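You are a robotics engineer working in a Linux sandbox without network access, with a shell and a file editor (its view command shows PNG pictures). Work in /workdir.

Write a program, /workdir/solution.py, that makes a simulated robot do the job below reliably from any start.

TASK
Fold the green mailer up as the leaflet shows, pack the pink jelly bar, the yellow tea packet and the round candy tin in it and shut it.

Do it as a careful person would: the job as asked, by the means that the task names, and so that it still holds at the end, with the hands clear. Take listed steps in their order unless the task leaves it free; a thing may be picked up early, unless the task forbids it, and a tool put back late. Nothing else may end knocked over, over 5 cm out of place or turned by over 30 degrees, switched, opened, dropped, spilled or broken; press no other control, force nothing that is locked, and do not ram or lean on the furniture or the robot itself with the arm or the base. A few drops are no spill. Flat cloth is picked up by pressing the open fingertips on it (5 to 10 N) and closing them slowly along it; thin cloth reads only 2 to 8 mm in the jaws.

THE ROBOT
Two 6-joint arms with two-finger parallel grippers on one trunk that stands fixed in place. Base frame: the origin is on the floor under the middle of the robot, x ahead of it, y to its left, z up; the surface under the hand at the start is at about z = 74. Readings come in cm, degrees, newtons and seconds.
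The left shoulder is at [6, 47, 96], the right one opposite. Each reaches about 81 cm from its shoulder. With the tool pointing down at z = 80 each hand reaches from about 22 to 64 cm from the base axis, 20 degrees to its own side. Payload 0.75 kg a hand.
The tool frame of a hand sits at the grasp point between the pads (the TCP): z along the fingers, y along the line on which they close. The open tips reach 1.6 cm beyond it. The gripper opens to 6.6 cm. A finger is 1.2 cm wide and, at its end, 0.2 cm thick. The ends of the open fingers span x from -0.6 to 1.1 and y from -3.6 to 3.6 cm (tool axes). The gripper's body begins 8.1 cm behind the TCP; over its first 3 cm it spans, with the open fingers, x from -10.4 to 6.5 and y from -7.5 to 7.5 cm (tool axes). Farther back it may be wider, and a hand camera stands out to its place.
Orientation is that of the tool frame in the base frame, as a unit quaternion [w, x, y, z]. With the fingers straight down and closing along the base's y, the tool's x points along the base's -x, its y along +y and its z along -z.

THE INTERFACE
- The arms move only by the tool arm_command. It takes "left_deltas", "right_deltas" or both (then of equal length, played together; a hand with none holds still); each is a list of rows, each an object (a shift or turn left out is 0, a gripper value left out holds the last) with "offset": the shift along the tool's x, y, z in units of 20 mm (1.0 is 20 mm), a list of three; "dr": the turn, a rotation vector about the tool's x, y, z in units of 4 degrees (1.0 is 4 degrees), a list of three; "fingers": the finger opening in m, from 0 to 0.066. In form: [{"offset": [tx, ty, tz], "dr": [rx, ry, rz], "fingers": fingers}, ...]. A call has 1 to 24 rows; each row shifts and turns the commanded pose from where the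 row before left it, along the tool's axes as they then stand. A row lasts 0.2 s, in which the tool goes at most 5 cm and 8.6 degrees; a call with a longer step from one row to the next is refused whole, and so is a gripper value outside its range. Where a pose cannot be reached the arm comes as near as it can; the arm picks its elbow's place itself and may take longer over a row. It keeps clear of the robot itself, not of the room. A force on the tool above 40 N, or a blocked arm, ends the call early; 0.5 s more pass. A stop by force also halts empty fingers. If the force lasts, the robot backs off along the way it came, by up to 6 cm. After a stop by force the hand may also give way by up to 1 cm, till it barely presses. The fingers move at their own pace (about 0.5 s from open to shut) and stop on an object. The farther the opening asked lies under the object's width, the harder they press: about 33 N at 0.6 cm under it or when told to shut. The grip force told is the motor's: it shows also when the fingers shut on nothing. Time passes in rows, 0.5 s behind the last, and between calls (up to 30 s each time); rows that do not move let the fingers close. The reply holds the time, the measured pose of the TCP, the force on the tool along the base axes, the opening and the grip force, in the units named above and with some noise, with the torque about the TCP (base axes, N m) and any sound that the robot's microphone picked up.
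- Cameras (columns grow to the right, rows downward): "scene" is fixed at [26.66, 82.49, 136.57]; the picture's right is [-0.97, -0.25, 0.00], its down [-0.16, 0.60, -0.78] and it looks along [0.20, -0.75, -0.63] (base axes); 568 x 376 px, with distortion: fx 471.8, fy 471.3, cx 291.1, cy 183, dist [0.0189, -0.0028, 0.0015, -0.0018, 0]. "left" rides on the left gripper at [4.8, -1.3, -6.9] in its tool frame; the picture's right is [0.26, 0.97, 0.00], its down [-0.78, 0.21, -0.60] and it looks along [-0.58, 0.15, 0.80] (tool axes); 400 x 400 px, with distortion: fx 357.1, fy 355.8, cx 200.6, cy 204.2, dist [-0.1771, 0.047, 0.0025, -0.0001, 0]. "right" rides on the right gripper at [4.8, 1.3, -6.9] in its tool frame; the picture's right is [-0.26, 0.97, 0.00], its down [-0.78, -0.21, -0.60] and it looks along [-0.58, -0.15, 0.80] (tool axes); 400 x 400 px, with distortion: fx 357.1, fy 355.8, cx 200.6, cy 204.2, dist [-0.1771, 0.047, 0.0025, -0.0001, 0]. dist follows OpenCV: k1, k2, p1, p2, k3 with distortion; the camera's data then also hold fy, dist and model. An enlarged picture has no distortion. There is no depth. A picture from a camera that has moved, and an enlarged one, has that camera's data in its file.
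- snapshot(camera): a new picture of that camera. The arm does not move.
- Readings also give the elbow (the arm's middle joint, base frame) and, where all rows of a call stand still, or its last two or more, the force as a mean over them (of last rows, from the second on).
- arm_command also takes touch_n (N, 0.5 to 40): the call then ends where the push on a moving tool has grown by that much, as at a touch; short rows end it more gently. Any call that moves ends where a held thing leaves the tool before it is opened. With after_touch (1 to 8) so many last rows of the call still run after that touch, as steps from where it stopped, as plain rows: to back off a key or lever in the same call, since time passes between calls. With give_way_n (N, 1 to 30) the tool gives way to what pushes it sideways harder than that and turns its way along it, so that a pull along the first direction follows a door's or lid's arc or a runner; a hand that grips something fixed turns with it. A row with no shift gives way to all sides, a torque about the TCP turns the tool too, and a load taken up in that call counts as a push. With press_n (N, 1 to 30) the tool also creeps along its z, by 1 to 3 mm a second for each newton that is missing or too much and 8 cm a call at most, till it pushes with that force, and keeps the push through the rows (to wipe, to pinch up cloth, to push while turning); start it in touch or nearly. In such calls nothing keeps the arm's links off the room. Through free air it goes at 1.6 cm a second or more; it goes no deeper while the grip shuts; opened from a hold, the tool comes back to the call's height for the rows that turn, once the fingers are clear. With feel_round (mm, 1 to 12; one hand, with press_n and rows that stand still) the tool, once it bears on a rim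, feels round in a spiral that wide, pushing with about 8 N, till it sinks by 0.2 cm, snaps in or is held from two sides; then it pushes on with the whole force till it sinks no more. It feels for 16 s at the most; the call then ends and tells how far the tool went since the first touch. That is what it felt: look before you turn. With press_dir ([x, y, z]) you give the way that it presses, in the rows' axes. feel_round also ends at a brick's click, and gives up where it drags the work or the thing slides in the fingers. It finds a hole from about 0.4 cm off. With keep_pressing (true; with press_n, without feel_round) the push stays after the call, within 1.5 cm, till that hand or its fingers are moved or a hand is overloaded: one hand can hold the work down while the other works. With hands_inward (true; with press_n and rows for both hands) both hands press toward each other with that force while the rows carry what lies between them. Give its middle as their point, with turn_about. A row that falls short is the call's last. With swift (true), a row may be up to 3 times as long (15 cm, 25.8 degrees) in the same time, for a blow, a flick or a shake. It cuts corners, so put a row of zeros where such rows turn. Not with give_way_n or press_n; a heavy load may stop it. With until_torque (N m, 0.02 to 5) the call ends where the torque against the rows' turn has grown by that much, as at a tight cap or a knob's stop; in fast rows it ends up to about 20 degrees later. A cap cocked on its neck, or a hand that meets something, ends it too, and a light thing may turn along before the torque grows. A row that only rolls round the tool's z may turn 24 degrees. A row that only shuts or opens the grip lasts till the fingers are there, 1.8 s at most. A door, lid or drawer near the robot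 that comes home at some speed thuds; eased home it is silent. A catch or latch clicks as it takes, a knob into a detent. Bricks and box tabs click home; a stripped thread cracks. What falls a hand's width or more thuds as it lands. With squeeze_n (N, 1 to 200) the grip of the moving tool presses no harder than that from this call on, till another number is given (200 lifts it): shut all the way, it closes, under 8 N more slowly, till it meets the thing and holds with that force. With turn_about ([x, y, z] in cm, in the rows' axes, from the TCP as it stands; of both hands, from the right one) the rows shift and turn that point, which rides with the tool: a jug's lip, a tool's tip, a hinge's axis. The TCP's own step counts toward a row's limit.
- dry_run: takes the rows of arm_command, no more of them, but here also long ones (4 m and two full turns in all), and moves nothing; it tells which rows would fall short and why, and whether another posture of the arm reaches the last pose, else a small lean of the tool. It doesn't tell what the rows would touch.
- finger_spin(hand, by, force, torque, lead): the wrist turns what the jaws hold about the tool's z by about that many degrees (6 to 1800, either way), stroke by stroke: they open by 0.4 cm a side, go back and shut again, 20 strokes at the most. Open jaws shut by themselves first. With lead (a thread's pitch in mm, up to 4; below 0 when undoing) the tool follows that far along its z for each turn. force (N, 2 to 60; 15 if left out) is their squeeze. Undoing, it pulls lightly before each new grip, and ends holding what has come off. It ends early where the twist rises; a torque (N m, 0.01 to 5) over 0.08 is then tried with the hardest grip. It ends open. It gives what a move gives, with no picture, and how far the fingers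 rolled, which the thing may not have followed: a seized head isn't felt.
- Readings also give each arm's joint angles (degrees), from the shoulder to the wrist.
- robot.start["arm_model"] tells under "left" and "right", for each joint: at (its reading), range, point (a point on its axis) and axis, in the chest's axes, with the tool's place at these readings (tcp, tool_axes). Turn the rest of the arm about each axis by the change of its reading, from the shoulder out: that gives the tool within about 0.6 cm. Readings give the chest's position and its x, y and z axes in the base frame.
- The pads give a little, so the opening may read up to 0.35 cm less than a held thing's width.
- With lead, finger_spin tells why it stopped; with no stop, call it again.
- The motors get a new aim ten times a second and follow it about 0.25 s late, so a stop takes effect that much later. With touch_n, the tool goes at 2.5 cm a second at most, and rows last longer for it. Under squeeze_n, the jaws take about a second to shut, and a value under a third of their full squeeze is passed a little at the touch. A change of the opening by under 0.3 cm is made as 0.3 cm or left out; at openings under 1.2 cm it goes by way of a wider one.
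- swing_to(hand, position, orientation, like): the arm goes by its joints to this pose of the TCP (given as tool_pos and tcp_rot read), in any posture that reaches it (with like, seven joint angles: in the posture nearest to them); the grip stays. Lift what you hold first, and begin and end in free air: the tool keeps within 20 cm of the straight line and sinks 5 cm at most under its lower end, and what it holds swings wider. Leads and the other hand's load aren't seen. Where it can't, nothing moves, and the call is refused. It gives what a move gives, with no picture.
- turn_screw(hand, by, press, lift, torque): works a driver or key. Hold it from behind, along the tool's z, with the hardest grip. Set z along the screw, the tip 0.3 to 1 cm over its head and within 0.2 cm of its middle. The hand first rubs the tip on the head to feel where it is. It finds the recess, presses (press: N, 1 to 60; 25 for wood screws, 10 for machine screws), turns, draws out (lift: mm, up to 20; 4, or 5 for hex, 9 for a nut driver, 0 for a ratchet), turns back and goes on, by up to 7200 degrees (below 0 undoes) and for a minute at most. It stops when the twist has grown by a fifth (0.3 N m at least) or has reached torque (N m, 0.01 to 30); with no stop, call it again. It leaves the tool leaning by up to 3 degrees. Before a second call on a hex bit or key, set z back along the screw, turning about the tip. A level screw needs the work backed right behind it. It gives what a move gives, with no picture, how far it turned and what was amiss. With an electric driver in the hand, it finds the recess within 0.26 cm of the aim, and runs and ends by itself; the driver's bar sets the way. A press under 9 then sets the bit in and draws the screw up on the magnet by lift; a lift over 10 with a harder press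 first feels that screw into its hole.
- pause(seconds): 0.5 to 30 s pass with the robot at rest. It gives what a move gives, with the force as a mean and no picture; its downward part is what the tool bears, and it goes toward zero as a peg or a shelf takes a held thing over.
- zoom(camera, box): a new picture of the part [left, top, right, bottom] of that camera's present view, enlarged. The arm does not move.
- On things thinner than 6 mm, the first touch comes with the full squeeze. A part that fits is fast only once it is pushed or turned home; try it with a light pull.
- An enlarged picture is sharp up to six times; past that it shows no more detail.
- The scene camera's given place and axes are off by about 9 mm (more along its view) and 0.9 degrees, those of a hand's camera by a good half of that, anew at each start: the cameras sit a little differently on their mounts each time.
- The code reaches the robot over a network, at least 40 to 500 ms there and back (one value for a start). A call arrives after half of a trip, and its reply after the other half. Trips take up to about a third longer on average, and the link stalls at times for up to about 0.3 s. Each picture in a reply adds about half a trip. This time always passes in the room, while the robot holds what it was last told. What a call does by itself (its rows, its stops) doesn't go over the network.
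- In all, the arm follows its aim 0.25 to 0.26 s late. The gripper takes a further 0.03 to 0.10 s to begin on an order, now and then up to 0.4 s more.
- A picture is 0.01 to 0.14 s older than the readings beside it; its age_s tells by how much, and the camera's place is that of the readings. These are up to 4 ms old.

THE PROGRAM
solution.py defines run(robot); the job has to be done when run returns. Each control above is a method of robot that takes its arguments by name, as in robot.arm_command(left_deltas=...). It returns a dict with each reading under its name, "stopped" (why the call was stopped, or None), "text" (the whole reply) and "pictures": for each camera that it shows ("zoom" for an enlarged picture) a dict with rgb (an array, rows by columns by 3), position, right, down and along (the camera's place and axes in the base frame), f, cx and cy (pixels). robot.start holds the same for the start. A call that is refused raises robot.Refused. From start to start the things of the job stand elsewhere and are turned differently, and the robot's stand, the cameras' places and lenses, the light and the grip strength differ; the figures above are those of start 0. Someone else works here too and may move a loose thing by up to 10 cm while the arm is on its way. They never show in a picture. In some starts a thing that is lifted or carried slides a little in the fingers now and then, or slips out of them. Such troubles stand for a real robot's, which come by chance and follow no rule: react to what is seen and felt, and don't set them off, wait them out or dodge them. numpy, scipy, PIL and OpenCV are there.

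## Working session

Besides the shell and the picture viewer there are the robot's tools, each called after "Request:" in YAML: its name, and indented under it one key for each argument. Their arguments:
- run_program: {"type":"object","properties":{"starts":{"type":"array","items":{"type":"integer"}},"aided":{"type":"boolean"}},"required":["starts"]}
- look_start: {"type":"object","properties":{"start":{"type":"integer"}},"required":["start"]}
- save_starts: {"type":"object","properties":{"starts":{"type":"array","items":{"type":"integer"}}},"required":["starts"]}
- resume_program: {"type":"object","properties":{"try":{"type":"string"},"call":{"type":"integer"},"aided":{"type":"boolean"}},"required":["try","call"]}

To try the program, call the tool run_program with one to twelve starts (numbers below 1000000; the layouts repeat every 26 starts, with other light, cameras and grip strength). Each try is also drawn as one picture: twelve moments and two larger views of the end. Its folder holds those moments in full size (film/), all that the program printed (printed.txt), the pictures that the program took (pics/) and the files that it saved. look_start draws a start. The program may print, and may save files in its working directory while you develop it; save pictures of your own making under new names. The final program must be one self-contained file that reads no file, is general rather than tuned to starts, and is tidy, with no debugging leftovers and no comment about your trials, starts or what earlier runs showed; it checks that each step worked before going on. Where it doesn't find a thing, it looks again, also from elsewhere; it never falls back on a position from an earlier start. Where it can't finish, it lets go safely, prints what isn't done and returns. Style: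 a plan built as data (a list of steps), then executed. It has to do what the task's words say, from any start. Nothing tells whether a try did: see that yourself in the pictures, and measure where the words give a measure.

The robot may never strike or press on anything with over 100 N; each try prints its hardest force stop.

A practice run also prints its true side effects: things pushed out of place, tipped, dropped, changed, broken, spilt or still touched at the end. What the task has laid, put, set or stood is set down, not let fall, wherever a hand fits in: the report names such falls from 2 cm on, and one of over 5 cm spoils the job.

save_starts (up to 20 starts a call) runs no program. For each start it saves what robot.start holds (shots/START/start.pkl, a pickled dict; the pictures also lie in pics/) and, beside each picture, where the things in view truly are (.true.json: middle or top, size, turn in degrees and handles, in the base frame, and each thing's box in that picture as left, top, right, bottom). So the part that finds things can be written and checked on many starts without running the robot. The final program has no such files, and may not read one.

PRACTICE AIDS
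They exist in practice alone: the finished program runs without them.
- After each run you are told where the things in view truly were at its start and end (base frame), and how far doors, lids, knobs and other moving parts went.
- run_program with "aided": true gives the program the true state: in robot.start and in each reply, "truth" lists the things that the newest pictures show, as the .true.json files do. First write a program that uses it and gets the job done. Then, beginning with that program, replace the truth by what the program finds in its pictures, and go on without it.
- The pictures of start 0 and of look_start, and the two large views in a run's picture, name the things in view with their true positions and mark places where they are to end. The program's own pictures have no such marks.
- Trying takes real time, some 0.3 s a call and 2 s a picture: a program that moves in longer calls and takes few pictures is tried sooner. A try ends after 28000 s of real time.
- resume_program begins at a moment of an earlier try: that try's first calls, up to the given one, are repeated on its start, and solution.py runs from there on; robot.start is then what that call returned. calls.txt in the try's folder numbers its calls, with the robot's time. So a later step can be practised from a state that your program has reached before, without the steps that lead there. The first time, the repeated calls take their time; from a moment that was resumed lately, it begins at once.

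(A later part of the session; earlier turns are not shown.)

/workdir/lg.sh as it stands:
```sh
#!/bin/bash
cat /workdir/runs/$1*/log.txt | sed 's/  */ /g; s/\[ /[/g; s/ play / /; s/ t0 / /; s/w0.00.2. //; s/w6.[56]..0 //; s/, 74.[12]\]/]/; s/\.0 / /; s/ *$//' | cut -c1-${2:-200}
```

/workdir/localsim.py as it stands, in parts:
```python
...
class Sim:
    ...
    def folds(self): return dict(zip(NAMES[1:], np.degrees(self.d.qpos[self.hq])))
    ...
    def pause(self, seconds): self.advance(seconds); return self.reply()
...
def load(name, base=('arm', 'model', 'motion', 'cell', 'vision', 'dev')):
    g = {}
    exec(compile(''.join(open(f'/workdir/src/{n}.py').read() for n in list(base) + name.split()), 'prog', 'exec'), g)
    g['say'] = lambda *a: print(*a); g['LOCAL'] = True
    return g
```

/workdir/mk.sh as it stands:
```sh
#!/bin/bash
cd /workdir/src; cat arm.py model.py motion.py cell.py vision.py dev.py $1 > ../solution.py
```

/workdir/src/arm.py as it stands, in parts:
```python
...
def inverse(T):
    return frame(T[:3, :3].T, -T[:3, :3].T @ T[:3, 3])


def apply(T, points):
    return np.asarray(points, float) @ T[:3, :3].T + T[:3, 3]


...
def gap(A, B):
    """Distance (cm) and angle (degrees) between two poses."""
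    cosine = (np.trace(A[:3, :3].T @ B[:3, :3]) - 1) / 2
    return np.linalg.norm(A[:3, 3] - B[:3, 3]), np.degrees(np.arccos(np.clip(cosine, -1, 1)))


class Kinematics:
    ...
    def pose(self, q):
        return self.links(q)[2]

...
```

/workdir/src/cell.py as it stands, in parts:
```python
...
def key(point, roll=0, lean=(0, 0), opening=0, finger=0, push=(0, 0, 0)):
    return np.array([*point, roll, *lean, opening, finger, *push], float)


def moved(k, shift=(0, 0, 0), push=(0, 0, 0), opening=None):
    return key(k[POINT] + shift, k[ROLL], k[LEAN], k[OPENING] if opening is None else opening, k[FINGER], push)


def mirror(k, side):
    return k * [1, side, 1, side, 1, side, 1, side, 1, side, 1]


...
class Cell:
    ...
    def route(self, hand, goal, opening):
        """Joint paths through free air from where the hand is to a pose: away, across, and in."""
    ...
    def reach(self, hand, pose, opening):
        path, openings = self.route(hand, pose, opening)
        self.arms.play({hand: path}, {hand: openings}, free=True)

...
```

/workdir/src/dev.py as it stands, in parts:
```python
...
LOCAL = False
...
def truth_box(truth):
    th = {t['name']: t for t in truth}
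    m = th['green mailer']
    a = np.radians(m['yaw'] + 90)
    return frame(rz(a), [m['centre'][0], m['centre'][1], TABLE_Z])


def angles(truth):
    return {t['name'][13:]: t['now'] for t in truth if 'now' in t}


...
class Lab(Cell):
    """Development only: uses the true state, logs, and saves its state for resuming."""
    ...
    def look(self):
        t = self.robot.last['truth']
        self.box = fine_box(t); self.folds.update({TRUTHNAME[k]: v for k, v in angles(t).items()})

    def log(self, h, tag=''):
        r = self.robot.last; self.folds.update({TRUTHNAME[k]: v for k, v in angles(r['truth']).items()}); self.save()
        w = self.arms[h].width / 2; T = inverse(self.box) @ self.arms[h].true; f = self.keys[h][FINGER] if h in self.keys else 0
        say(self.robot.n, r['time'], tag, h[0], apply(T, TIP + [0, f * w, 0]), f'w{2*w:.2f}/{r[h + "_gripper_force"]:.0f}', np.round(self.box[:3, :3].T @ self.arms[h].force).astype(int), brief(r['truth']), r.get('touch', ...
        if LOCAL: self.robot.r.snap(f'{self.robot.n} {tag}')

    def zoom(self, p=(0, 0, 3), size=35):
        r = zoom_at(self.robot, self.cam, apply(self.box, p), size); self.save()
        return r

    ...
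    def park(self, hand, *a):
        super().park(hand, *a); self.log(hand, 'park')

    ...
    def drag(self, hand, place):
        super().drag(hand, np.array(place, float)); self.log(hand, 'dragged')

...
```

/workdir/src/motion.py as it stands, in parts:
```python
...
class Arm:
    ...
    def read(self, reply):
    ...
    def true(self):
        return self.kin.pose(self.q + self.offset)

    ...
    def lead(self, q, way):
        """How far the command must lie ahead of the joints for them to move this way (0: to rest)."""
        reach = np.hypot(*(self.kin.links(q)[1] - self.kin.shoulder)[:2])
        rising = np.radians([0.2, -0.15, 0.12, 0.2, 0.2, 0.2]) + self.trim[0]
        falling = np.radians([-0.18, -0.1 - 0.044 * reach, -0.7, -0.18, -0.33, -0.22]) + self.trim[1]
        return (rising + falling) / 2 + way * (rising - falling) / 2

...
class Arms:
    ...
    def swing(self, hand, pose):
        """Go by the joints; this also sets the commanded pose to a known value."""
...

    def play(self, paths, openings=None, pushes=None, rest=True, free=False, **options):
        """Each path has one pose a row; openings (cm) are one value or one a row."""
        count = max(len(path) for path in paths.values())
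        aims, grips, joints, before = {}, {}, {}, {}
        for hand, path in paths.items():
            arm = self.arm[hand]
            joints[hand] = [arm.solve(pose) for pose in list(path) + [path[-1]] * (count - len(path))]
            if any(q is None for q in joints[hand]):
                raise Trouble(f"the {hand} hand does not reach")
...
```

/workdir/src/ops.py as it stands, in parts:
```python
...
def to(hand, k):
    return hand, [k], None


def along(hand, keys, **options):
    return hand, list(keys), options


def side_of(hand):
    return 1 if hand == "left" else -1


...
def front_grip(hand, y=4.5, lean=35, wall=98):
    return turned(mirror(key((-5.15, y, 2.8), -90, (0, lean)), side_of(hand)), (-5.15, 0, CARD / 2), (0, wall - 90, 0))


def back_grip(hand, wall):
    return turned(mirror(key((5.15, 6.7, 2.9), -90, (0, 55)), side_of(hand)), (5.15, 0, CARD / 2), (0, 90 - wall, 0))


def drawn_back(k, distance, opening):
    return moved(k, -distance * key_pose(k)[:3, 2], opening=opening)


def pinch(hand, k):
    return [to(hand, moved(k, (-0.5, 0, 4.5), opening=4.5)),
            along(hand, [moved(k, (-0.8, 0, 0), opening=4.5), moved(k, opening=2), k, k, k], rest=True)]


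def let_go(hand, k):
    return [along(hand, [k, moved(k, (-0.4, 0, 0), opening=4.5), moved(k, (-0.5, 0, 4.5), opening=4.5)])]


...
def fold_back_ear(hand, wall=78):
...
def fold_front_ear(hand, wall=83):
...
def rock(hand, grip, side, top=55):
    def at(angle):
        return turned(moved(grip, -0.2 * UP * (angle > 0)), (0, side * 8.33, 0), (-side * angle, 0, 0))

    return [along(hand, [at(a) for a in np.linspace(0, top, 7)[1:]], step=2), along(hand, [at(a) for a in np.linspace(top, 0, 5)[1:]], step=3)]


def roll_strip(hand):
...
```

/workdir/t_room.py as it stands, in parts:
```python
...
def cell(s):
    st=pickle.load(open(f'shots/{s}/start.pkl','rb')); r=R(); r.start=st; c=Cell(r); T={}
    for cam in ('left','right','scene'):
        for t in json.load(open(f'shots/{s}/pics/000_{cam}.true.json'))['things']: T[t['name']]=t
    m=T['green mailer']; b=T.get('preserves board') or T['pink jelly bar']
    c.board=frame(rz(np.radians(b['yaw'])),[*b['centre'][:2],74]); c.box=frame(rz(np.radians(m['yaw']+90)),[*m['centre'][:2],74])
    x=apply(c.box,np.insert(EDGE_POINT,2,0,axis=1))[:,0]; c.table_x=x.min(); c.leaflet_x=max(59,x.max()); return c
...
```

```bash
cd /workdir && python - <<'E'
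import re
p='src/motion.py'; s=open(p).read()
s=s.replace('''    def play(self, paths, openings=None''','''    def settle(self, hand):
        """In free air: where the hand is not where it was sent, set its commanded pose anew."""
        arm = self.arm[hand]
        if arm.goal is None or np.any(np.array(gap(arm.kin.pose(arm.goal), arm.pose)) > (0.9, 2.5)):
            self.swing(hand, arm.kin.pose(arm.q + arm.lead(arm.q, 0)))
            arm.goal = arm.q

    def play(self, paths, openings=None''')
open(p,'w').write(s)
p='src/cell.py'; s=open(p).read()
s=s.replace('''        path, openings = self.route(hand, pose, opening)
''','''        self.arms.settle(hand)
        path, openings = self.route(hand, pose, opening)
''')
open(p,'w').write(s)
E
./mk.sh "ops.py x_16.py"; cat src/arm.py | sed -n 1,124p; cat src/model.py
```

```text
from functools import lru_cache
from itertools import combinations, product

import cv2
import numpy as np
from scipy.spatial import ConvexHull
from scipy.spatial.transform import Rotation

HANDS = ("left", "right")
TABLE_Z = 74.0
UP = np.array([0.0, 0.0, 1.0])


def unit(v):
    v = np.asarray(v, float)
    return v / np.linalg.norm(v)


def rot(vector):
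    return cv2.Rodrigues(np.asarray(vector, float))[0]


def rotvec(matrix):
    return Rotation.from_matrix(matrix).as_rotvec()


def rx(a):
    c, s = np.cos(a), np.sin(a)
    return np.array([[1, 0, 0], [0, c, -s], [0, s, c]])


def ry(a):
    c, s = np.cos(a), np.sin(a)
    return np.array([[c, 0, s], [0, 1, 0], [-s, 0, c]])


def rz(a):
    c, s = np.cos(a), np.sin(a)
    return np.array([[c, -s, 0], [s, c, 0], [0, 0, 1]])


def frame(R=np.eye(3), p=(0, 0, 0)):
    T = np.eye(4)
    T[:3, :3], T[:3, 3] = R, p
    return T


def inverse(T):
    return frame(T[:3, :3].T, -T[:3, :3].T @ T[:3, 3])


def apply(T, points):
    return np.asarray(points, float) @ T[:3, :3].T + T[:3, 3]


def blend(A, B, t):
    turn = rotvec(A[:3, :3].T @ B[:3, :3])
    return frame(A[:3, :3] @ rot(turn * t), A[:3, 3] + (B[:3, 3] - A[:3, 3]) * t)


def gap(A, B):
    """Distance (cm) and angle (degrees) between two poses."""
    cosine = (np.trace(A[:3, :3].T @ B[:3, :3]) - 1) / 2
    return np.linalg.norm(A[:3, 3] - B[:3, 3]), np.degrees(np.arccos(np.clip(cosine, -1, 1)))


class Kinematics:
    """One arm's joints (radians), in the sense of the right arm; the left arm is its mirror image."""

    FLANGE = ry(np.pi / 2)
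    STIFFNESS = np.array([150, 265, 227, 30, 37, 10.4])

    def __init__(self, hand, start):
        model = start["arm_model"][hand]
        points = np.array(model["point"])
        self.sense = np.array([-1, 1, 1, -1, 1, -1] if hand == "left" else [1] * 6)
        self.shoulder = points[1] + np.round(start["chest position"], 1)
        upper = points[3] - points[1]
        self.upper = np.linalg.norm(upper)
        self.kink = np.arctan2(np.hypot(*upper[:2]), upper[2]) - np.radians(model["at"][1])
        self.fore = np.linalg.norm(points[5] - points[3])
        self.wrist = np.linalg.norm(np.array(model["tcp"]) - points[5])
        self.limits = np.radians(np.delete(model["range"], 2, axis=0))

    def joints(self, reading):
        return np.radians(np.delete(reading, 2)) * self.sense

    def links(self, q):
        """The elbow, the wrist's centre and the tool's pose."""
        base = rz(q[0])
        elbow = self.shoulder + base @ ry(q[1] + self.kink) @ UP * self.upper
        fore = base @ ry(q[1] + q[2] - np.pi / 2)
        wrist = elbow + fore[:, 0] * self.fore
        hand = fore @ rx(q[3]) @ ry(q[4]) @ rx(q[5])
        return elbow, wrist, frame(hand @ self.FLANGE, wrist + hand[:, 0] * self.wrist)

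    def pose(self, q):
        return self.links(q)[2]

    def give(self, q, point, force):
        """How far the soft joints' aims must lie ahead for the tool to push with this force at this point."""
        local = apply(inverse(self.pose(q)), point)
        levers = np.array([apply(self.pose(q + 1e-4 * step), local) - point for step in np.eye(6)]) / 1e-4
        return levers @ force / 100 / self.STIFFNESS

    def solve_all(self, poses):
        """For tool poses (elbow up, wrist bent down): the joints, and how far (cm) each is within reach."""
        w = poses[..., :3, 3] - poses[..., :3, 2] * self.wrist - self.shoulder
        spare = self.upper + self.fore - np.linalg.norm(w, axis=-1)
        reach = np.clip(self.upper + self.fore - spare, 15, self.upper + self.fore - 1e-6)
        inner = np.arccos((self.upper ** 2 + reach ** 2 - self.fore ** 2) / (2 * self.upper * reach))
        q0 = np.arctan2(w[..., 1], w[..., 0])
        q1 = np.arctan2(np.hypot(w[..., 0], w[..., 1]), w[..., 2]) - inner - self.kink
        q2 = np.arccos((reach ** 2 - self.upper ** 2 - self.fore ** 2) / (2 * self.upper * self.fore)) + self.kink
        c0, s0, c, s = np.cos(q0), np.sin(q0), np.sin(q1 + q2), -np.cos(q1 + q2)
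        fore = np.stack([c0 * c, s0 * c, -s, -s0, c0, 0 * c, c0 * s, s0 * s, c], axis=-1).reshape(*q0.shape, 3, 3)
        M = fore @ poses[..., :3, :3] @ self.FLANGE.T
        return np.stack([q0, q1, q2, np.arctan2(M[..., 1, 0], -M[..., 2, 0]), np.arccos(np.clip(M[..., 0, 0], -1, 1)),
                         np.arctan2(M[..., 0, 1], M[..., 0, 2])], axis=-1), spare

    def solve(self, pose):
        """The joints for one pose, or None out of reach."""
        q, spare = self.solve_all(pose)
        return q if spare > 0.05 else None


# The mailer's frame: origin on the table under the middle of its floor, x toward the lid, y to the left.
CARD = 0.3


def mirrored(half):
    return half + [(x, -y) for x, y in reversed(half)]


def mailer_panels():
    """name -> (parent, a point of the crease, the direction away from it, outline) in the flat blank."""
    notch = [(-10.95 + np.cos(a), np.sin(a)) for a in np.linspace(np.pi / 2, 0.2, 5)]
    corner = [(23.9 + 2 * np.cos(a), 4.7 + 2 * np.sin(a)) for a in np.linspace(0, np.pi / 2, 6)]
    ear = [(5.35, 8.0), (10.55, 8.0), (10.4, 10.2), (8.95, 12.5), (5.75, 12.5), (5.35, 12.1)]
    wing = [(11.15, 7.2), (20.0, 7.2), (18.3, 11.85), (15.2, 11.85), (13.6, 10.85), (12.3, 9.7), (11.5, 8.5)]
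    panels = {
        "floor": (None, (0, 0), (0, 0), mirrored([(5.15, 8.33), (-5.15, 8.33)])),
        "front": ("floor", (-5.15, 0), (-1, 0), mirrored([(-5.15, 8.0), (-10.95, 8.0)] + notch)),
        "back": ("floor", (5.15, 0), (1, 0), mirrored([(10.95, 8.0), (5.15, 8.0)])),
        "lid": ("back", (10.95, 0), (1, 0), mirrored([(20.8, 7.2), (10.95, 7.2)])),
        "flap": ("lid", (20.8, 0), (1, 0), mirrored(corner + [(20.8, 6.7)])),
    }
    for side, s in (("left", 1), ("right", -1)):
        for name, parent, crease, outline in (
                ("front ear", "front", 8.0, [(-x, y) for x, y in ear]),
                ("back ear", "back", 8.0, ear),
                ("wing", "lid", 7.2, wing),
                ("outer", "floor", 8.33, [(-5.2, 8.33), (5.2, 8.33), (5.2, 14.13), (-5.2, 14.13)]),
                ("top", side + " outer", 14.13, [(-4.8, 14.13), (4.8, 14.13), (4.8, 14.79), (-4.8, 14.79)]),
                ("inner", side + " top", 14.79, [(-4.8, 14.79), (4.8, 14.79), (4.5, 20.25), (-4.5, 20.25)])):
            panels[f"{side} {name}"] = (parent, (0, s * crease), (0, s), [(x, s * y) for x, y in outline])
    return panels


PANELS = mailer_panels()
NAMES = list(PANELS)
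SLOTS = [[(x, s * y) for x, y in ((-1.05, 7.3), (1.05, 7.3), (1.05, 7.75), (-1.05, 7.75))] for s in (1, -1)]
GRID, GRID_ORIGIN = 40, np.array([-12.0, -22.0])


def panel_chart():
    """The flat blank as a raster of panel numbers (-1: no card)."""
    chart = np.full((44 * GRID, 40 * GRID), -1, np.int16)
    shapes = [(PANELS[name][3], k) for k, name in enumerate(NAMES)] + [(slot, -1) for slot in SLOTS]
    for outline, number in shapes:
        cv2.fillPoly(chart, [np.round((np.array(outline) - GRID_ORIGIN) * GRID).astype(np.int32)], number)
    return chart


CHART = panel_chart()


def panel_at(xy):
    cell = np.round((np.nan_to_num(xy) - GRID_ORIGIN) * GRID)
    return CHART[np.clip(cell[..., 1], 0, CHART.shape[0] - 1).astype(int), np.clip(cell[..., 0], 0, CHART.shape[1] - 1).astype(int)]


def edge_samples(spacing=0.35):
    """Points on the blank's cut edges: panel number, place, outward direction."""
    found = []
    for outline, number in [(PANELS[name][3], k) for k, name in enumerate(NAMES)] + [(slot, 0) for slot in SLOTS]:
        corners = np.array(outline)
        for a, b in zip(corners, np.roll(corners, -1, axis=0)):
            count = int(round(np.linalg.norm(b - a) / spacing))
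            for t in (np.arange(count) + 0.5) / max(count, 1):
                point, normal = a + (b - a) * t, unit([b[1] - a[1], a[0] - b[0]])
                for outward in (normal, -normal):
                    if panel_at(point + 0.07 * outward) < 0 and panel_at(point - 0.07 * outward) == number:
                        found.append([number, *point, *outward])
    found = np.array(found)
    return found[:, 0].astype(int), found[:, 1:3], found[:, 3:5]


EDGE_PANEL, EDGE_POINT, EDGE_OUT = edge_samples()


def panel_frames(folds, base=np.eye(4)):
    """For each panel, the transform from the flat blank to its place with these folds (degrees)."""
    frames = {"floor": base}
    for name, (parent, crease, away, _) in PANELS.items():
        if parent:
            R = rot(np.array([away[1], -away[0], 0.0]) * np.radians(folds.get(name, 0.0)))
            pivot = np.array([*crease, CARD / 2])
            frames[name] = frames[parent] @ frame(R, pivot - R @ pivot)
    return frames


def cast(frames, origin, rays):
    """For each ray: how far (in ray lengths) it goes before it meets card, and whether that is a green face."""
    depth, green = np.full(len(rays), np.inf), np.zeros(len(rays), bool)
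    for number, name in enumerate(NAMES):
        T = frames[name]
        o, d = T[:3, :3].T @ (origin - T[:3, 3]), rays @ T[:3, :3]
        rise = np.where(np.abs(d[:, 2]) < 1e-6, 1e-6, d[:, 2])
        levels = np.linspace(CARD, 0, 4) if o[2] > CARD / 2 else np.linspace(0, CARD, 4)
        for k, level in enumerate(levels):
            t = (level - o[2]) / rise
            hit = (t > 0) & (t < depth) & (panel_at(o[:2] + t[:, None] * d[:, :2]) == number)
            depth[hit], green[hit] = t[hit], k == 0
    return depth, green


def cuboid(x, y, z):
    return np.array([[a, b, c] for a in x for b in y for c in z], float)


TIP = np.array([0.25, 0.0, 1.78])


def hand_hulls(hand, opening):
    """The gripper as convex parts (corner points in the tool's frame)."""
    half = opening / 2
    sections = [(1.78, (-0.35, 0.85), (0.0, 0.2)), (-3.6, (-2.3, 2.0), (0.4, 2.45)), (-5.3, (-2.9, 2.6), (0.55, 2.55)),
                (-7.0, (-1.9, 1.9), (0.6, 2.55))]
    finger = np.vstack([cuboid(x, (half + y[0], half + y[1]), [z]) for z, x, y in sections])
    side = -1.4 if hand == "left" else 1.4
    return [finger, finger * [1, -1, 1], cuboid((-2, 2), (-7.5, 7.5), (-6.9, -9.5)),
            cuboid((-3.6, 3.3), (-3, 3), (-8.3, -20)), cuboid((2, 6.5), (side - 1.2, side + 1.2), (-6.5, -8.8)),
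            np.vstack([cuboid([x], (-2.2, 2.2), [z]) for x, z in ((-10.2, -8.1), (-11.7, -10.6), (-7.5, -13), (-3.6, -12.5), (-6.3, -10))])]


def hull_planes(points):
    return np.unique(ConvexHull(points).equations.round(4), axis=0)


def wire(points, spacing=1.0):
    """Points along the edges of a convex body."""
    edges = {tuple(sorted(pair)) for face in ConvexHull(points).simplices for pair in combinations(face, 2)}
    return np.vstack([np.linspace(points[a], points[b], int(np.linalg.norm(points[a] - points[b]) / spacing) + 2)
                      for a, b in edges])


@lru_cache(None)
def hand_shape(hand, opening):
    """The gripper's parts as planes, its corners, and points on its edges."""
    hulls = hand_hulls(hand, opening)
    return [hull_planes(hull) for hull in hulls], np.vstack(hulls), np.vstack([wire(hull, 1.5) for hull in hulls])


def card_points(spacing=0.8):
    grid = np.stack(np.meshgrid(np.arange(-11, 26, spacing), np.arange(-21, 21, spacing)), axis=-1).reshape(-1, 2)
    flat = np.vstack([grid, EDGE_POINT[::2] - 0.1 * EDGE_OUT[::2]])
    return {name: np.insert(flat[panel_at(flat) == k], 2, CARD / 2, axis=1) for k, name in enumerate(NAMES)}


CARD_POINTS = card_points()
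```

Request:
resume_program:
  try: "040_start6"
  call: 48
  aided: true

```text
start 6: the program ran to its end; ended at 194 s after 34 calls; force stops 0; side effects: none; picture: runs/042_start6/film.png
truly, at the start (base frame, cm): green mailer middle [32.1, 3.1, 74.1], turned -98.0 degrees; pink jelly bar middle [38.9, -23.8, 75.8], turned -78.0 degrees; green mailer inside top [32.5, 3.0, 74.3], turned -98.0 degrees; yellow tea packet middle [46.3, -22.3, 75.8], turned -78.0 degrees; round candy tin middle [30.6, -25.5, 75.8], turned -78.0 degrees; preserves board middle [38.3, -24.0, 74.4], turned -78.0 degrees; green mailer back wall middle [40.1, 2.0, 74.1], turned to -0.0 degrees (shut 90.0, open 0.0); green mailer left back ear middle [41.3, 12.1, 74.1], turned to 0.0 degrees (shut 90.0, open 0.0); green mailer front wall middle [24.2, 4.2, 74.1], turned to -0.0 degrees (shut 90.0, open 0.0); green mailer left outer wall middle [33.6, 14.2, 74.1], turned to -0.0 degrees (shut 90.0, open 0.0); green mailer right inner wall middle [29.7, -14.4, 74.1], turned to -0.0 degrees (shut 90.0, open 0.0); green mailer right back ear middle [38.5, -8.1, 74.1], turned to 0.0 degrees (shut 90.0, open 0.0); green mailer right outer wall middle [30.6, -8.1, 74.1], turned to -0.0 degrees (shut 90.0, open 0.0); green mailer lid middle [47.9, 0.9, 74.1], turned to -0.0 degrees (shut 90.0, open 0.0); green mailer left wall top middle [34.1, 17.4, 74.1], turned to -0.0 degrees (shut 90.0, open 0.0); green mailer left front ear middle [25.7, 14.3, 74.1], turned to -0.0 degrees (shut 90.0, open 0.0)
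truly, at the end (base frame, cm): green mailer middle [35.2, 17.8, 74.2], turned -100.0 degrees; green mailer inside top [35.6, 17.8, 74.3], turned -100.0 degrees; yellow tea packet middle [46.3, -22.3, 75.8], turned -78.0 degrees; green mailer right inner wall middle [32.2, 0.4, 74.1], turned to 0.8 degrees (shut 90.0, open 0.0); green mailer right wall top middle [32.7, 3.5, 74.2], turned to -0.8 degrees (shut 90.0, open 0.0); green mailer right outer wall middle [33.3, 6.7, 74.2], turned to 0.0 degrees (shut 90.0, open 0.0); green mailer left lid wing middle [45.1, 25.5, 84.4], turned to 10.5 degrees (shut 90.0, open 0.0); green mailer right back ear middle [39.5, 6.7, 76.7], turned to -0.9 degrees (shut 90.0, open 0.0); green mailer right front ear middle [27.6, 8.9, 76.9], turned to -25.0 degrees (shut 90.0, open 0.0); green mailer right lid wing middle [42.4, 7.2, 84.3], turned to 0.2 degrees (shut 90.0, open 0.0); green mailer left back ear middle [43.0, 26.9, 76.7], turned to -0.9 degrees (shut 90.0, open 0.0); green mailer left inner wall middle [38.1, 35.2, 74.2], turned to -0.0 degrees (shut 90.0, open 0.0); green mailer lid middle [43.9, 16.3, 84.3], turned to 2.2 degrees (shut 90.0, open 0.0); green mailer tuck flap middle [46.3, 15.9, 91.4], turned to 0.0 degrees (shut 90.0, open 0.0); green mailer left wall top middle [37.6, 32.1, 74.2], turned to -0.1 degrees (shut 90.0, open 0.0); green mailer left outer wall middle [37.0, 28.9, 74.2], turned to 0.1 degrees (shut 90.0, open 0.0)
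truly, parts that move: green mailer back wall turns from 90 (shut) to 0 (open) degrees: -0 at the start, -0 to 87.7 on the way, 42.7 at the end; green mailer left back ear turns from 90 (shut) to 0 (open) degrees: 0 at the start, -0.9 to 0.6 on the way, -0.9 at the end; green mailer front wall turns from 90 (shut) to 0 (open) degrees: -0 at the start, -0 to 107.4 on the way, 91.9 at the end; green mailer left outer wall turns from 90 (shut) to 0 (open) degrees: -0 at the start, -0 to 0.6 on the way, 0.1 at the end; green mailer right inner wall turns from 90 (shut) to 0 (open) degrees: -0 at the start, -0 to 1 on the way, 0.8 at the end; green mailer right back ear turns from 90 (shut) to 0 (open) degrees: 0 at the start, -2.8 to 0.4 on the way, -0.9 at the end; green mailer right outer wall turns from 90 (shut) to 0 (open) degrees: -0 at the start, -0.1 to 2.1 on the way, 0 at the end; green mailer lid turns from 90 (shut) to 0 (open) degrees: -0 at the start, -0 to 15.3 on the way, 2.2 at the end
```

```bash
cd /workdir; tail -5 runs/042*/printed.txt; ./lg.sh 042 220 | tail -22
```

```text
61 137.9 l [16.79 4.96 0.35] [-8 7 6] [33.4, 16.5, 78.4] -76 t8 bw=1 fw=99 llw=3 rfe=-25
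62 139.4 r [-4.48 -4.91 2.74] w0.19/33 [13 6 9] [33.2, 16.5, 75.0] -76 t9 bw=1 fw=107 llw=2 rfe=-25 row=2
63 141.7 r [-5.34 -4.5 6.66] w4.47/0 [7 7 -7] [33.3, 16.5, 75.1] -76 t8 bw=1 fw=92 llw=2 rfe=-25 row=1
64 146.8 to r [-1.02 -2.4 2.74] [-6 -6 2] [33.3, 16.5, 75.1] -76 t8 bw=1 fw=92 lfe=-32 llw=2 rfe=-25 row=1
65 149.3 r [-1.3 -2.76 0.53] [10 9 13] [33.3, 16.0] -78 bw=12 fw=85 lfe=-32 llw=14 l=3 rfe=-25
66 151.7 l [13.13 5.05 8.12] w6.59/1 [10 -5 -13] [33.3, 16.0] -78 bw=46 fw=85 lfe=-32 llw=17 l=6 rfe=-25
67 153.8 l [5.73 4.96 11.74] w6.59/1 [9 -4 -11] [33.2, 16.0] -78 bw=88 fw=85 llw=10 l=6 rfe=-25
68 156.9 l [14.76 14.96 6.75] [10 -2 -11] [33.2, 16.0] -78 bw=38 fw=85 lfe=-32 llw=10 rfe=-25
69 158.8 r [-1.27 -2.59 2.07] [13 12 -10] [33.2, 16.0] -78 bw=38 fw=85 lfe=-32 llw=10 rfe=-25
70 163.8 to r [-5.2 -4.64 7.02] w4.47/0 [4 4 1] [33.2, 16.0] -78 bw=38 fw=85 llw=10 rfe=-25
71 167.2 r [-4.76 -4.53 2.72] w0.19/32 [4 4 1] [33.5, 16.0] -77 t1 bw=35 fw=97 lfe=-32 llw=10 rfe=-25
72 170.1 dragged r [-4.79 -4.47 2.82] w0.19/34 [-2 -5 1] [35.2, 18.0, 74.3] -100 t1 bw=35 fw=96 rfe=-25
73 172.4 r [-5.33 -4.56 6.82] w4.45/0 [4 12 -8] [35.3, 17.9] -100 fw=92 lfe=-32 llw=10 rfe=-25
74 175.2 to r [0.29 -15.06 3.06] [0 3 1] [35.3, 17.9] -100 lfe=-32 llw=10 rfe=-25
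75 177.9 r [0.18 -15.59 0.81] [0 2 15] [35.2, 17.8] -100 lfe=-32 llw=10 rfe=-25
76 180.8 to l [16.93 14.96 4.49] [-5 -1 3] [35.2, 17.8] -100 fw=92 llw=10 rfe=-25
77 183.3 l [15. 3.78 7.9 ] [16 -1 -9] [35.2, 17.8, 74.5] -100 t2 bw=43 llw=11 rfe=-25 riw=1
78 186.8 l [-0.79 3.91 11.07] w6.59/1 [11 1 -9] [35.2, 17.8] -100 fw=92 lfe=-32 llw=10 l=5 rfe=-25 riw=1
79 188.1 l [-4.22 3.89 8.56] w6.59/1 [6 0 6] [35.2, 17.8] -100 fw=92 lfe=-32 llw=10 l=8 rfe=-25 riw=1
80 189 l [-5.06 3.87 7.44] [8 -1 6] [35.2, 17.8] -100.0 fw=92 lfe=-32 llw=10 l=15 rbe=-3 rfe=-25 riw=1
81 192.5 l [10.48 15.05 11.69] [-13 -4 3] [35.2, 17.8] -100 llw=10 l=2 rfe=-25
82 194.4 r [-0.01 -15.69 2.27] [6 11 -12] [35.2, 17.8] -100 llw=10 l=2 rfe=-25
```

```bash
cd /workdir && python - <<'E'
import json,glob
t=json.load(open(glob.glob('shots/6/pics/*scene.true.json')[0]))
t=t if isinstance(t,list) else t.get('things',t)
for x in t[:9]: print(x)
E
cat devlib.py | head -60; cat src/vision.py
```

```text
{'name': 'green mailer', 'centre': [32.1, 3.1, 74.1], 'size': [16.6, 10.3, 0.3], 'yaw': -98.0, 'tilt': 0, 'foot_top_z': [74.0, 74.3], 'box': [325, 191, 415, 270]}
{'name': 'pink jelly bar', 'centre': [38.9, -23.8, 75.8], 'size': [8.0, 3.4, 1.8], 'yaw': -78.0, 'tilt': 0, 'foot_top_z': [74.9, 76.7], 'box': [357, 120, 374, 148]}
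{'name': 'green mailer inside', 'top': [32.5, 3.0, 74.3], 'size': [12.2, 7.6], 'yaw': -98.0}
{'name': 'yellow tea packet', 'centre': [46.3, -22.3, 75.8], 'size': [6.6, 4.4, 1.8], 'yaw': -78.0, 'tilt': 0, 'foot_top_z': [74.9, 76.7], 'box': [318, 120, 341, 144]}
{'name': 'round candy tin', 'centre': [30.6, -25.5, 75.8], 'size': [5.0, 5.0, 1.8], 'yaw': -78.0, 'tilt': 0, 'foot_top_z': [74.9, 76.7], 'box': [394, 125, 419, 145]}
{'name': 'preserves board', 'centre': [38.3, -24.0, 74.4], 'size': [12.0, 25.0, 0.9], 'yaw': -78.0, 'tilt': 0, 'foot_top_z': [74.0, 74.9], 'box': [308, 121, 431, 159]}
{'name': 'green mailer back wall', 'centre': [40.1, 2.0, 74.1], 'moves': 'turns', 'axis': [-0.14, -0.99, 0.0], 'pivot': [37.2, 2.4, 74.1], 'now': -0.0, 'shut_open': [90.0, 0.0], 'box': [294, 184, 359, 248]}
{'name': 'green mailer left back ear', 'centre': [41.3, 12.1, 74.1], 'handles': [[41.2, 13.9, 74.1]], 'moves': 'turns', 'axis': [0.99, -0.14, 0.0], 'pivot': [41.2, 9.9, 74.1], 'now': 0.0, 'shut_open': [90.0, 0.0], 'box': [289, 237, 324, 266]}
{'name': 'green mailer front wall', 'centre': [24.2, 4.2, 74.1], 'moves': 'turns', 'axis': [0.14, 0.99, 0.0], 'pivot': [27.0, 3.8, 74.1], 'now': -0.0, 'shut_open': [90.0, 0.0], 'box': [387, 208, 448, 280]}
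import sys,pickle,json,glob
import numpy as np
np.set_printoptions(precision=2,suppress=True,linewidth=170)
src=''.join(open(f'/workdir/src/{n}.py').read() for n in ['arm','model','motion','cell','vision','dev'])
exec(src)
from PIL import Image, ImageDraw
def fine_box(truth):
    B=truth_box(truth); P=[];Q=[]
    ref={'back wall':(5.15,0),'front wall':(-5.15,0),'lid':(10.95,0)}
    for n,s in(('left',1),('right',-1)):
        ref.update({n+' outer wall':(0,s*8.33),n+' wall top':(0,s*14.13),n+' inner wall':(0,s*14.79),n+' back ear':(8.13,s*8),n+' front ear':(-8.13,s*8)})
    for t in truth:
        if t['name'][13:] in ref: P.append(ref[t['name'][13:]]);Q.append(t['pivot'][:2])
    P=np.array(P);Q=np.array(Q);p=P-P.mean(0);q=Q-Q.mean(0)
    a=np.arctan2((p[:,0]*q[:,1]-p[:,1]*q[:,0]).sum(),(p*q).sum())
    return frame(rz(a),[*(Q.mean(0)-rz(a)[:2,:2]@P.mean(0)),74])
def overlay(view,frames,match=None,s=1):
    im=cv2.resize(view.rgb,None,fx=s,fy=s,interpolation=cv2.INTER_CUBIC).copy()
    if match is None: match=match_edges(view,frames,3)
    T=np.array([frames[n] for n in NAMES])[EDGE_PANEL]
    above = np.einsum("ni,ni->n", T[:, :3, 2], view.pose[:3,3] - T[:, :3, 3]) > CARD / 2
    px=view.project(np.einsum('nij,nj->ni',T,np.c_[EDGE_POINT,np.where(above,CARD,0),np.ones(len(T))])[:,:3])
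    for k in match[4]:
        cv2.circle(im,tuple(np.round((px[k]+.5)*s-.5).astype(int)),1,(255,0,0) if k in match[0] else (0,0,255),-1)
    return im
def sheet(ims,cols,path='/workdir/v/a.png'):
    h=max(i.shape[0] for i in ims);w=max(i.shape[1] for i in ims)
    W=np.zeros((h*((len(ims)+cols-1)//cols),w*cols,3),np.uint8)
    for k,i in enumerate(ims): W[h*(k//cols):h*(k//cols)+i.shape[0],w*(k%cols):w*(k%cols)+i.shape[1]]=i
    Image.fromarray(W).save(path)
def loadpic(p):
    c=json.load(open(p[:-4]+'.json')); c['rgb']=np.array(Image.open(p).convert('RGB')); return c


class View:
    """A picture without lens distortion, with the camera's stated pose and a map of the green card."""

    def __init__(self, picture):
        rgb = np.ascontiguousarray(picture["rgb"])
        self.K = np.array([[picture["f"], 0, picture["cx"]], [0, picture.get("fy", picture["f"]), picture["cy"]], [0, 0, 1]])
        if "dist" in picture:
            rgb = cv2.undistort(rgb, self.K, np.array(picture["dist"], float))
        self.rgb = rgb
        self.height, self.width = rgb.shape[:2]
        u, _, vt = np.linalg.svd(np.array([picture["right"], picture["down"], picture["along"]], float).T)
        self.stated = frame(u @ vt, picture["position"])
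        self.pose = self.stated.copy()
        self.hidden = rgb.max(axis=2) == 0
        r, g, b = cv2.GaussianBlur(rgb.astype(np.float32), (0, 0), 0.7).transpose(2, 0, 1)
        excess = np.minimum(g - r, g - (r + b) / 2)
        self.green = (excess > 0.12 * g + 2.5) & (g - b > 0.04 * g)
        core = cv2.erode(self.green.astype(np.uint8), np.ones((3, 3))).astype(np.float32)
        level = cv2.GaussianBlur(excess * core, (0, 0), 3) / (cv2.GaussianBlur(core, (0, 0), 3) + 1e-4)
        self.soft = np.where(level > 4, np.clip(excess / np.maximum(level, 4), 0, 1), 0).astype(np.float32)
        self.dark = cv2.morphologyEx(((g < 80) & ~self.green).astype(np.uint8), cv2.MORPH_OPEN, np.ones((13, 13))) > 0

    def project(self, points, pose=None):
        local = apply(inverse(self.pose if pose is None else pose), points)
        return local[..., :2] / np.maximum(local[..., 2:], 0.5) * np.diag(self.K)[:2] + self.K[:2, 2]

    def rays(self, pixels):
        flat = (np.asarray(pixels, float) - self.K[:2, 2]) / np.diag(self.K)[:2]
        return np.concatenate([flat, np.ones_like(flat[..., :1])], axis=-1) @ self.pose[:3, :3].T

    def on_level(self, pixels, z):
        rays = self.rays(pixels)
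        return self.pose[:3, 3] + rays * ((z - self.pose[2, 3]) / np.minimum(rays[..., 2:], -1e-3))

    def sample(self, image, pixels, outside=0):
        pixels = np.asarray(pixels, np.float32).reshape(len(pixels), -1, 2)
        return cv2.remap(image.astype(np.float32), pixels[..., 0], pixels[..., 1], cv2.INTER_LINEAR, borderValue=outside)

    def hide(self, hulls, margin):
        """Mark what these convex bodies cover."""
        mask = np.zeros((self.height, self.width), np.uint8)
        for hull in hulls:
            outline = cv2.convexHull(np.clip(self.project(hull), -5000, 5000).astype(np.int32))
            cv2.fillConvexPoly(mask, outline, 1)
        self.hidden = self.hidden | (cv2.distanceTransform(1 - mask, cv2.DIST_L2, 3) <= margin)


def match_edges(view, frames, reach):
    """Pairs the mailer's visible edge points with green borders in the picture, up to reach pixels away.
    Gives their sample numbers, flat places, normals in the picture, found pixels, and the numbers looked for."""
    eye = view.pose[:3, 3]
    T = np.array([frames[name] for name in NAMES])[EDGE_PANEL]
    above = np.einsum("ni,ni->n", T[:, :3, 2], eye - T[:, :3, 3]) > CARD / 2
    flat = np.c_[EDGE_POINT, np.where(above, CARD, 0.0), np.ones(len(T))]
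    points = np.einsum("nij,nj->ni", T, flat)[:, :3]
    outward = np.einsum("nij,nj->ni", T[:, :3, :2], EDGE_OUT)
    pixels = view.project(points)
    along = view.project(points + 0.1 * np.cross(T[:, :3, 2], outward)) - pixels
    normal = along[:, ::-1] * [1, -1] / (np.linalg.norm(along, axis=1, keepdims=True) + 1e-9)
    normal *= np.sign(np.sum(normal * (view.project(points + 0.1 * outward) - pixels), axis=1))[:, None]
    keep = np.flatnonzero((pixels > 4).all(axis=1) & (pixels < [view.width - 5, view.height - 5]).all(axis=1))
    if len(keep):
        probes = pixels[keep, None] + normal[keep, None] * np.array([-2.5, -0.7, 0.9, 2.2])[:, None]
        depth, green = (v.reshape(-1, 4) for v in cast(frames, eye, view.rays(probes).reshape(-1, 3)))
        own = (points[keep] - eye) @ view.pose[:3, 2]
        clear = view.sample(view.hidden, probes).max(axis=1) == 0
        keep = keep[clear & green[:, :2].all(axis=1) & ~green[:, 2:].any(axis=1) & (np.abs(depth[:, 1] - own) < 0.5)]
    if not len(keep):
        return keep, flat[keep], normal[keep], pixels[keep], keep
    steps = np.arange(-reach - 3, reach + 3.01, 0.5)
    trail = pixels[keep, None] + normal[keep, None] * steps[:, None]
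    profile = view.sample(view.soft, trail)
    blocked = view.sample(view.hidden | view.dark, trail, 1) > 0
    fall = (profile[:, :-8] + profile[:, 1:-7] - profile[:, 7:-1] - profile[:, 8:]) / 2
    fall[blocked[:, :-8] | blocked[:, 8:]] = 0
    best = np.argmax(fall * np.exp(-0.5 * (steps[4:-4] / reach) ** 2), axis=1)
    rows = np.arange(len(keep))
    window = profile[rows[:, None], best[:, None] + np.arange(9)]
    drop = np.maximum(window[:, :-1] - window[:, 1:], 0) ** 2
    offset = steps[best] + (drop @ (np.arange(8) * 0.5 + 0.25)) / (drop.sum(axis=1) + 1e-9)
    good = fall[rows, best] > 0.45
    hit = keep[good]
    return hit, flat[hit], normal[hit], pixels[hit] + normal[hit] * offset[good, None], keep


def edge_errors(view, pose, frames, match):
    numbers, flat, normal, found = match[:4]
    T = np.array([frames[name] for name in NAMES])[EDGE_PANEL[numbers]]
    return np.sum((view.project(np.einsum("nij,nj->ni", T, flat)[:, :3], pose) - found) * normal, axis=1)


def refine(values, spread, errors, matcher, reaches):
    """Robust least squares round a prior (values, spread), matching anew for each reach.
    Gives the new values and their covariance."""
    prior, values = np.array(values, float), np.array(values, float)
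    information = np.diag(1 / np.array(spread, float) ** 2) if np.ndim(spread) == 1 else np.linalg.inv(spread)
    nudge = 1e-3 * np.sqrt(np.diag(np.linalg.inv(information)))
    for reach in reaches:
        matches = matcher(values, reach)
        error = errors(values, matches)
        slope = np.array([(errors(values + np.eye(len(values))[k] * nudge[k], matches) - error) / nudge[k]
                          for k in range(len(values))]).T
        step = np.zeros(len(values))
        for scale in np.geomspace(max(reach / 2, 1.0), max(reach / 6, 0.8), 5):
            weight = 1 / (1 + ((error + slope @ step) / scale) ** 2) ** 2 / (2 * scale) ** 2
            normal = slope.T @ (slope * weight[:, None]) + information
            step = -np.linalg.solve(normal, slope.T @ (weight * error) + information @ (values - prior))
        values = values + step
    return values, np.linalg.inv(normal)


def nudged(pose, change):
    """The pose shifted and turned (base axes) about its own origin."""
    return frame(rot(change[3:]) @ pose[:3, :3], pose[:3, 3] + change[:3])
```

```bash
cd /workdir && python - <<'E'
p='src/dev.py'; s=open(p).read()
s=s.replace('''    return {t['name'][13:]: t['now'] for t in truth if 'now' in t}
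''','''    found = {t['name'][13:]: t['now'] for t in truth if 'now' in t}
    th = {t['name'][13:]: t for t in truth if 'pivot' in t}
    m = [t for t in truth if t['name'] == 'green mailer']
    if m and m[0]['tilt'] < 2:
        B = inverse(truth_box(truth))
        for wall, e, kids in (('back wall', 1, ('lid', 'left back ear', 'right back ear')), ('front wall', -1, ('left front ear', 'right front ear'))):
            P = [apply(B, th[k]['pivot']) for k in kids if k in th]
            if wall not in found and P:
                found[wall] = float(np.mean([np.degrees(np.arctan2(p[2] - 0.15, e * p[0] - 5.15)) for p in P]))
    return found
''')
open(p,'w').write(s)
E
cat > src/x_17.py <<'E'
def run(robot):
    c = Lab(robot, 6, ('042_start6', 82)); c.look()
    G = front_grip('right', 5.5, 46, 83)
    c.park('left')
    c.play(pinch('right', G)); c.drag('right', (40, 18, 5)); c.look()
    c.play(fold_back_ear('left') + fold_front_ear('left') + let_go('right', G)); c.park('right'); c.look()
    H = front_grip('left', 0, 0, 90)
    c.play(pinch('left', H)); c.drag('left', (42, 13, 0)); c.play(rock('left', H, 1)); c.drag('left', (41, 9, -10))
    c.play(let_go('left', H)); c.park('left'); c.look(); c.zoom()
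    B = back_grip('right', c.folds['back'] + 3)
    c.play([to('right', drawn_back(B, 8, 4.5)), along('right', [moved(B, opening=4.5), moved(B, opening=2), B, B, B], rest=True)])
    B = back_grip('right', 85)
    c.play([along('right', [B])]); c.look()
    c.play(roll_strip('left')); c.park('left')
    c.play([along('right', [moved(B, opening=4.5), drawn_back(B, 8, 4.5)])]); c.park('right')
    if not LOCAL: c.zoom(); r = c.robot.pause(seconds=1); c.log('left')
E
./mk.sh "ops.py x_17.py"
```

```text
(no output)
```

Request:
resume_program:
  try: "042_start6"
  call: 82
  aided: true

```text
start 6: the program ran to its end; ended at 310 s after 43 calls; force stops 0; side effects: none; picture: runs/043_start6/film.png
truly, at the start (base frame, cm): green mailer middle [32.1, 3.1, 74.1], turned -98.0 degrees; pink jelly bar middle [38.9, -23.8, 75.8], turned -78.0 degrees; green mailer inside top [32.5, 3.0, 74.3], turned -98.0 degrees; yellow tea packet middle [46.3, -22.3, 75.8], turned -78.0 degrees; round candy tin middle [30.6, -25.5, 75.8], turned -78.0 degrees; preserves board middle [38.3, -24.0, 74.4], turned -78.0 degrees; green mailer back wall middle [40.1, 2.0, 74.1], turned to -0.0 degrees (shut 90.0, open 0.0); green mailer left back ear middle [41.3, 12.1, 74.1], turned to 0.0 degrees (shut 90.0, open 0.0); green mailer front wall middle [24.2, 4.2, 74.1], turned to -0.0 degrees (shut 90.0, open 0.0); green mailer left outer wall middle [33.6, 14.2, 74.1], turned to -0.0 degrees (shut 90.0, open 0.0); green mailer right inner wall middle [29.7, -14.4, 74.1], turned to -0.0 degrees (shut 90.0, open 0.0); green mailer right back ear middle [38.5, -8.1, 74.1], turned to 0.0 degrees (shut 90.0, open 0.0); green mailer right outer wall middle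 [30.6, -8.1, 74.1], turned to -0.0 degrees (shut 90.0, open 0.0); green mailer lid middle [47.9, 0.9, 74.1], turned to -0.0 degrees (shut 90.0, open 0.0); green mailer left wall top middle [34.1, 17.4, 74.1], turned to -0.0 degrees (shut 90.0, open 0.0); green mailer left front ear middle [25.7, 14.3, 74.1], turned to -0.0 degrees (shut 90.0, open 0.0)
truly, at the end (base frame, cm): green mailer middle [41.8, 9.2, 74.1], turned -102.0 degrees; pink jelly bar middle [38.9, -23.8, 75.8], turned -78.0 degrees; green mailer inside top [42.2, 9.1, 74.3], turned -102.0 degrees; yellow tea packet middle [46.3, -22.3, 75.8], turned -78.0 degrees; round candy tin middle [30.6, -25.5, 75.8], turned -78.0 degrees; preserves board middle [38.3, -24.0, 74.4], turned -78.0 degrees; green mailer right inner wall middle [38.2, -8.1, 74.2], turned to 0.7 degrees (shut 90.0, open 0.0); green mailer right wall top middle [38.9, -5.0, 74.2], turned to -0.7 degrees (shut 90.0, open 0.0); green mailer right lid wing middle [48.7, -1.8, 84.3], turned to 0.5 degrees (shut 90.0, open 0.0); green mailer right front ear middle [33.7, 0.5, 76.8], turned to -20.0 degrees (shut 90.0, open 0.0); green mailer right outer wall middle [39.5, -1.9, 74.2], turned to 0.3 degrees (shut 90.0, open 0.0); green mailer right back ear middle [45.8, -2.1, 76.7], turned to -0.2 degrees (shut 90.0, open 0.0); green mailer left wall top middle [44.2, 21.0, 78.9], turned to 47.9 degrees (shut 90.0, open 0.0); green mailer left inner wall middle [43.8, 18.8, 81.1], turned to 41.4 degrees (shut 90.0, open 0.0); green mailer left front ear middle [40.3, 17.9, 77.1], turned to 81.5 degrees (shut 90.0, open 0.0); green mailer left outer wall middle [43.8, 19.2, 76.4], turned to 49.6 degrees (shut 90.0, open 0.0)
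truly, parts that move: green mailer back wall turns from 90 (shut) to 0 (open) degrees: -0 at the start, -0 to 87.7 on the way, 68.9 at the end; green mailer left back ear turns from 90 (shut) to 0 (open) degrees: 0 at the start, -0.9 to 151 on the way, 81.8 at the end; green mailer front wall turns from 90 (shut) to 0 (open) degrees: -0 at the start, -0 to 107.4 on the way, 84.5 at the end; green mailer left outer wall turns from 90 (shut) to 0 (open) degrees: -0 at the start, -0 to 90.4 on the way, 49.6 at the end; green mailer right inner wall turns from 90 (shut) to 0 (open) degrees: -0 at the start, -0 to 1 on the way, 0.7 at the end; green mailer right back ear turns from 90 (shut) to 0 (open) degrees: 0 at the start, -2.8 to 1.2 on the way, -0.2 at the end; green mailer right outer wall turns from 90 (shut) to 0 (open) degrees: -0 at the start, -0.1 to 2.1 on the way, 0.3 at the end; green mailer lid turns from 90 (shut) to 0 (open) degrees: -0 at the start, -0 to 15.3 on the way, 0.4 at the end
```

```bash
cd /workdir; tail -5 runs/043*/printed.txt; ./lg.sh 043 220 | tail -22 | sed 's/llw=10 //; s/riw=1//; s/rwt=-1//'; grep -n -i 'click\|left the' runs/043*/text.txt; ls runs/043*/pics runs/043*/film
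```

```text
101 244.3 l [-4.95 -0.02 2.85] w0.19/33 [1 -1 1] [40.7, 17.8] -86 bw=61 fw=90 lbe=77 lfe=76 l=1 rfe=-20
102 246.9 dragged l [-5.11 0.17 2.85] w0.19/33 [-10 13 3] [42.2, 13.1] -90 bw=61 fw=90 lbe=77 lfe=76 l=1 rfe=-20
103 250 l [-4.95 5.54 8.39] w0.19/33 [2 -3 5] [42.6, 16.5, 80.6] -92.0 t51 bw=61 fw=88 lbe=76 lfe=84 low=50 lwt=1 rfe=-20
104 252.3 l [-4.93 -0.14 3.15] w0.19/33 [-8 13 6] [42.3, 13.0, 74.4] -90 t2 bw=60 fw=90 lbe=76 lfe=75 low=12 lwt=1 l=1 rfe=-20 row=2
105 254.8 dragged l [-4.93 0.06 3.13] w0.19/33 [-4 4 4] [41.4, 9.1, 74.4] -100 t2 bw=60 fw=90 lbe=76 lfe=75 low=14 lwt=1 l=1 rfe=-20 row=2
106 257.1 l [-5.65 0.12 7. ] w4.54/0 [1 1 -8] [41.4, 9.0] -100 bw=60 fw=89 lbe=76 lfe=75 low=15 lwt=1 l=1 rfe=-20
107 262.4 park l [-24.43 39.22 20.3 ] [10 3 0] [41.4, 9.0] -100 bw=61 fw=90 lfe=75 lwt=1 rfe=-20
109 267.8 to r [8.42 -13.23 6.7 ] w4.47/0 [-11 -7 4] [41.4, 9.0] -100 bw=60 fw=89 l=1 rfe=-20
110 271.7 r [6.46 -6.56 2.62] w0.21/32 [-1 -3 2] [41.8, 9.0] -100 bw=63 fw=89 lbe=76 rfe=-20
111 273 r [5.44 -6.55 2.9 ] w0.21/33 [10 12 -9] [41.8, 9.1] -100.0 bw=85 fw=89 lbe=76 rfe=-20
112 278.7 to l [-0.47 22.09 2.43] [1 1 1] [41.8, 9.1] -101 bw=85 fw=90 low=15 lwt=1 rfe=-20
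113 281.4 l [-0.59 9.36 9.41] [0 2 -8] [42.0, 8.8] -100 bw=85 fw=80 lbe=87 lfe=86 liw=12 low=76 lwt=14 rbe=1
114 284.9 l [-0.55 4.33 6.14] w4.49/0 [-11 8 5] [41.8, 8.9] -100 bw=86 fw=81 lbe=90 lfe=91 liw=17 low=90 lwt=76
115 286.1 l [-0.35 4.55 4.89] w3.93/1 [-13 8 5] [42.0, 8.8] -101 bw=86 fw=82 lbe=90 lfe=92 liw=33 low=90 lwt=82
116 288 l [-0.36 5.52 3.1 ] w2.94/0 [-8 6 5] [42.1, 8.8] -101.0 bw=86 fw=83 lbe=89 lfe=89 liw=62 low=88 lwt=87
117 289.4 l [-0.44 6.31 2.94] w1.89/32 [0 -3 21] [42.1, 8.7] -100 bw=86 fw=84 lbe=90 lfe=90 liw=75 low=90 lwt=88 rbe=1
118 290.7 l [-0.29 6.57 2.97] w1.70/26 [6 -5 4] [42.2, 8.7] -101 bw=86 fw=84 lbe=89 lfe=89 liw=84 low=89 lwt=83
119 292.4 l [-0.65 5.99 7.59] w3.59/0 [-1 1 -9] [41.9, 9.1] -101 t1 bw=86 fw=85 lbe=85 lfe=85 liw=46 low=64 lwt=55
121 300 park l [-26.05 41.98 20.29] [9 5 2] [41.9, 9.1, 74.3] -101.0 t1 bw=85 fw=84 lbe=82 rfe=-20
122 302.5 r [5.65 -13.23 6.96] w4.51/0 [9 10 -9] [41.8, 9.2] -102 bw=69 fw=84 rfe=-20
123 308.1 park r [-6.71 -40.94 24.25] [5 3 -1] [41.8, 9.2] -102 bw=67 fw=85 lfe=82 liw=41 lwt=48 rfe=-20
125 310.1 l [-26.15 41.94 20.22] [6 4 -1] [41.8, 9.2] -102 bw=67 fw=85 lfe=82 liw=41 lwt=48 rfe=-20
runs/043_start6/film:
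00_95s.png
01_111s.png
02_121s.png
03_138s.png
04_157s.png
05_178s.png
06_188s.png
07_212s.png
08_237s.png
09_268s.png
10_285s.png
11_310s.png

runs/043_start6/pics:
143_zoom.json
143_zoom.png
162_zoom.json
162_zoom.png
```

```bash
cd /workdir
cat > src/x_18.py <<'E'
def run(robot):
    c = Lab(robot, 6, ('043_start6', 116)); c.look()
    hand = 'left'
    def at(y, z, lean, roll=-174, opening=0):
        return mirror(key((-0.6, y, z), roll, (-4 - (roll + 174) / 15, lean), opening, 1), side_of(hand))
    def astride(y, z, outer_z, outer_y=8.45):
        lean = np.degrees(np.arctan2(z - outer_z, outer_y - y))
        return at(y, z, lean, -172 + 0.6 * lean, np.hypot(z - outer_z, outer_y - y))
    c.play([along(hand, [astride(6.3, 3.0, 3.0)], step=0.8), along(hand, [astride(7.1, 3.3, 3.3, 8.3)], step=0.8), along(hand, [astride(7.9, 3.5, 3.5, 8.0)] * 3)])
    for z, f in ((3.2, 4), (2.9, 8), (2.6, 12), (2.2, 14), (1.8, 14)):
        c.play([along(hand, [moved(astride(7.9, z, z, 8.0), push=(0, 0, -f))] * 2)])
    c.play([along(hand, [astride(6.2, 2.6, 2.6, 9.8)], step=2), along(hand, [astride(6.2, 8, 8, 9.8)], step=2)])
    c.park('left')
    B = back_grip('right', 85)
    c.play([along('right', [moved(B, opening=4.5), drawn_back(B, 8, 4.5)])]); c.park('right')
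    if not LOCAL: c.zoom(size=25); r = c.robot.pause(seconds=1); c.log('left')
E
./mk.sh "ops.py x_18.py"
```

```text
(no output)
```

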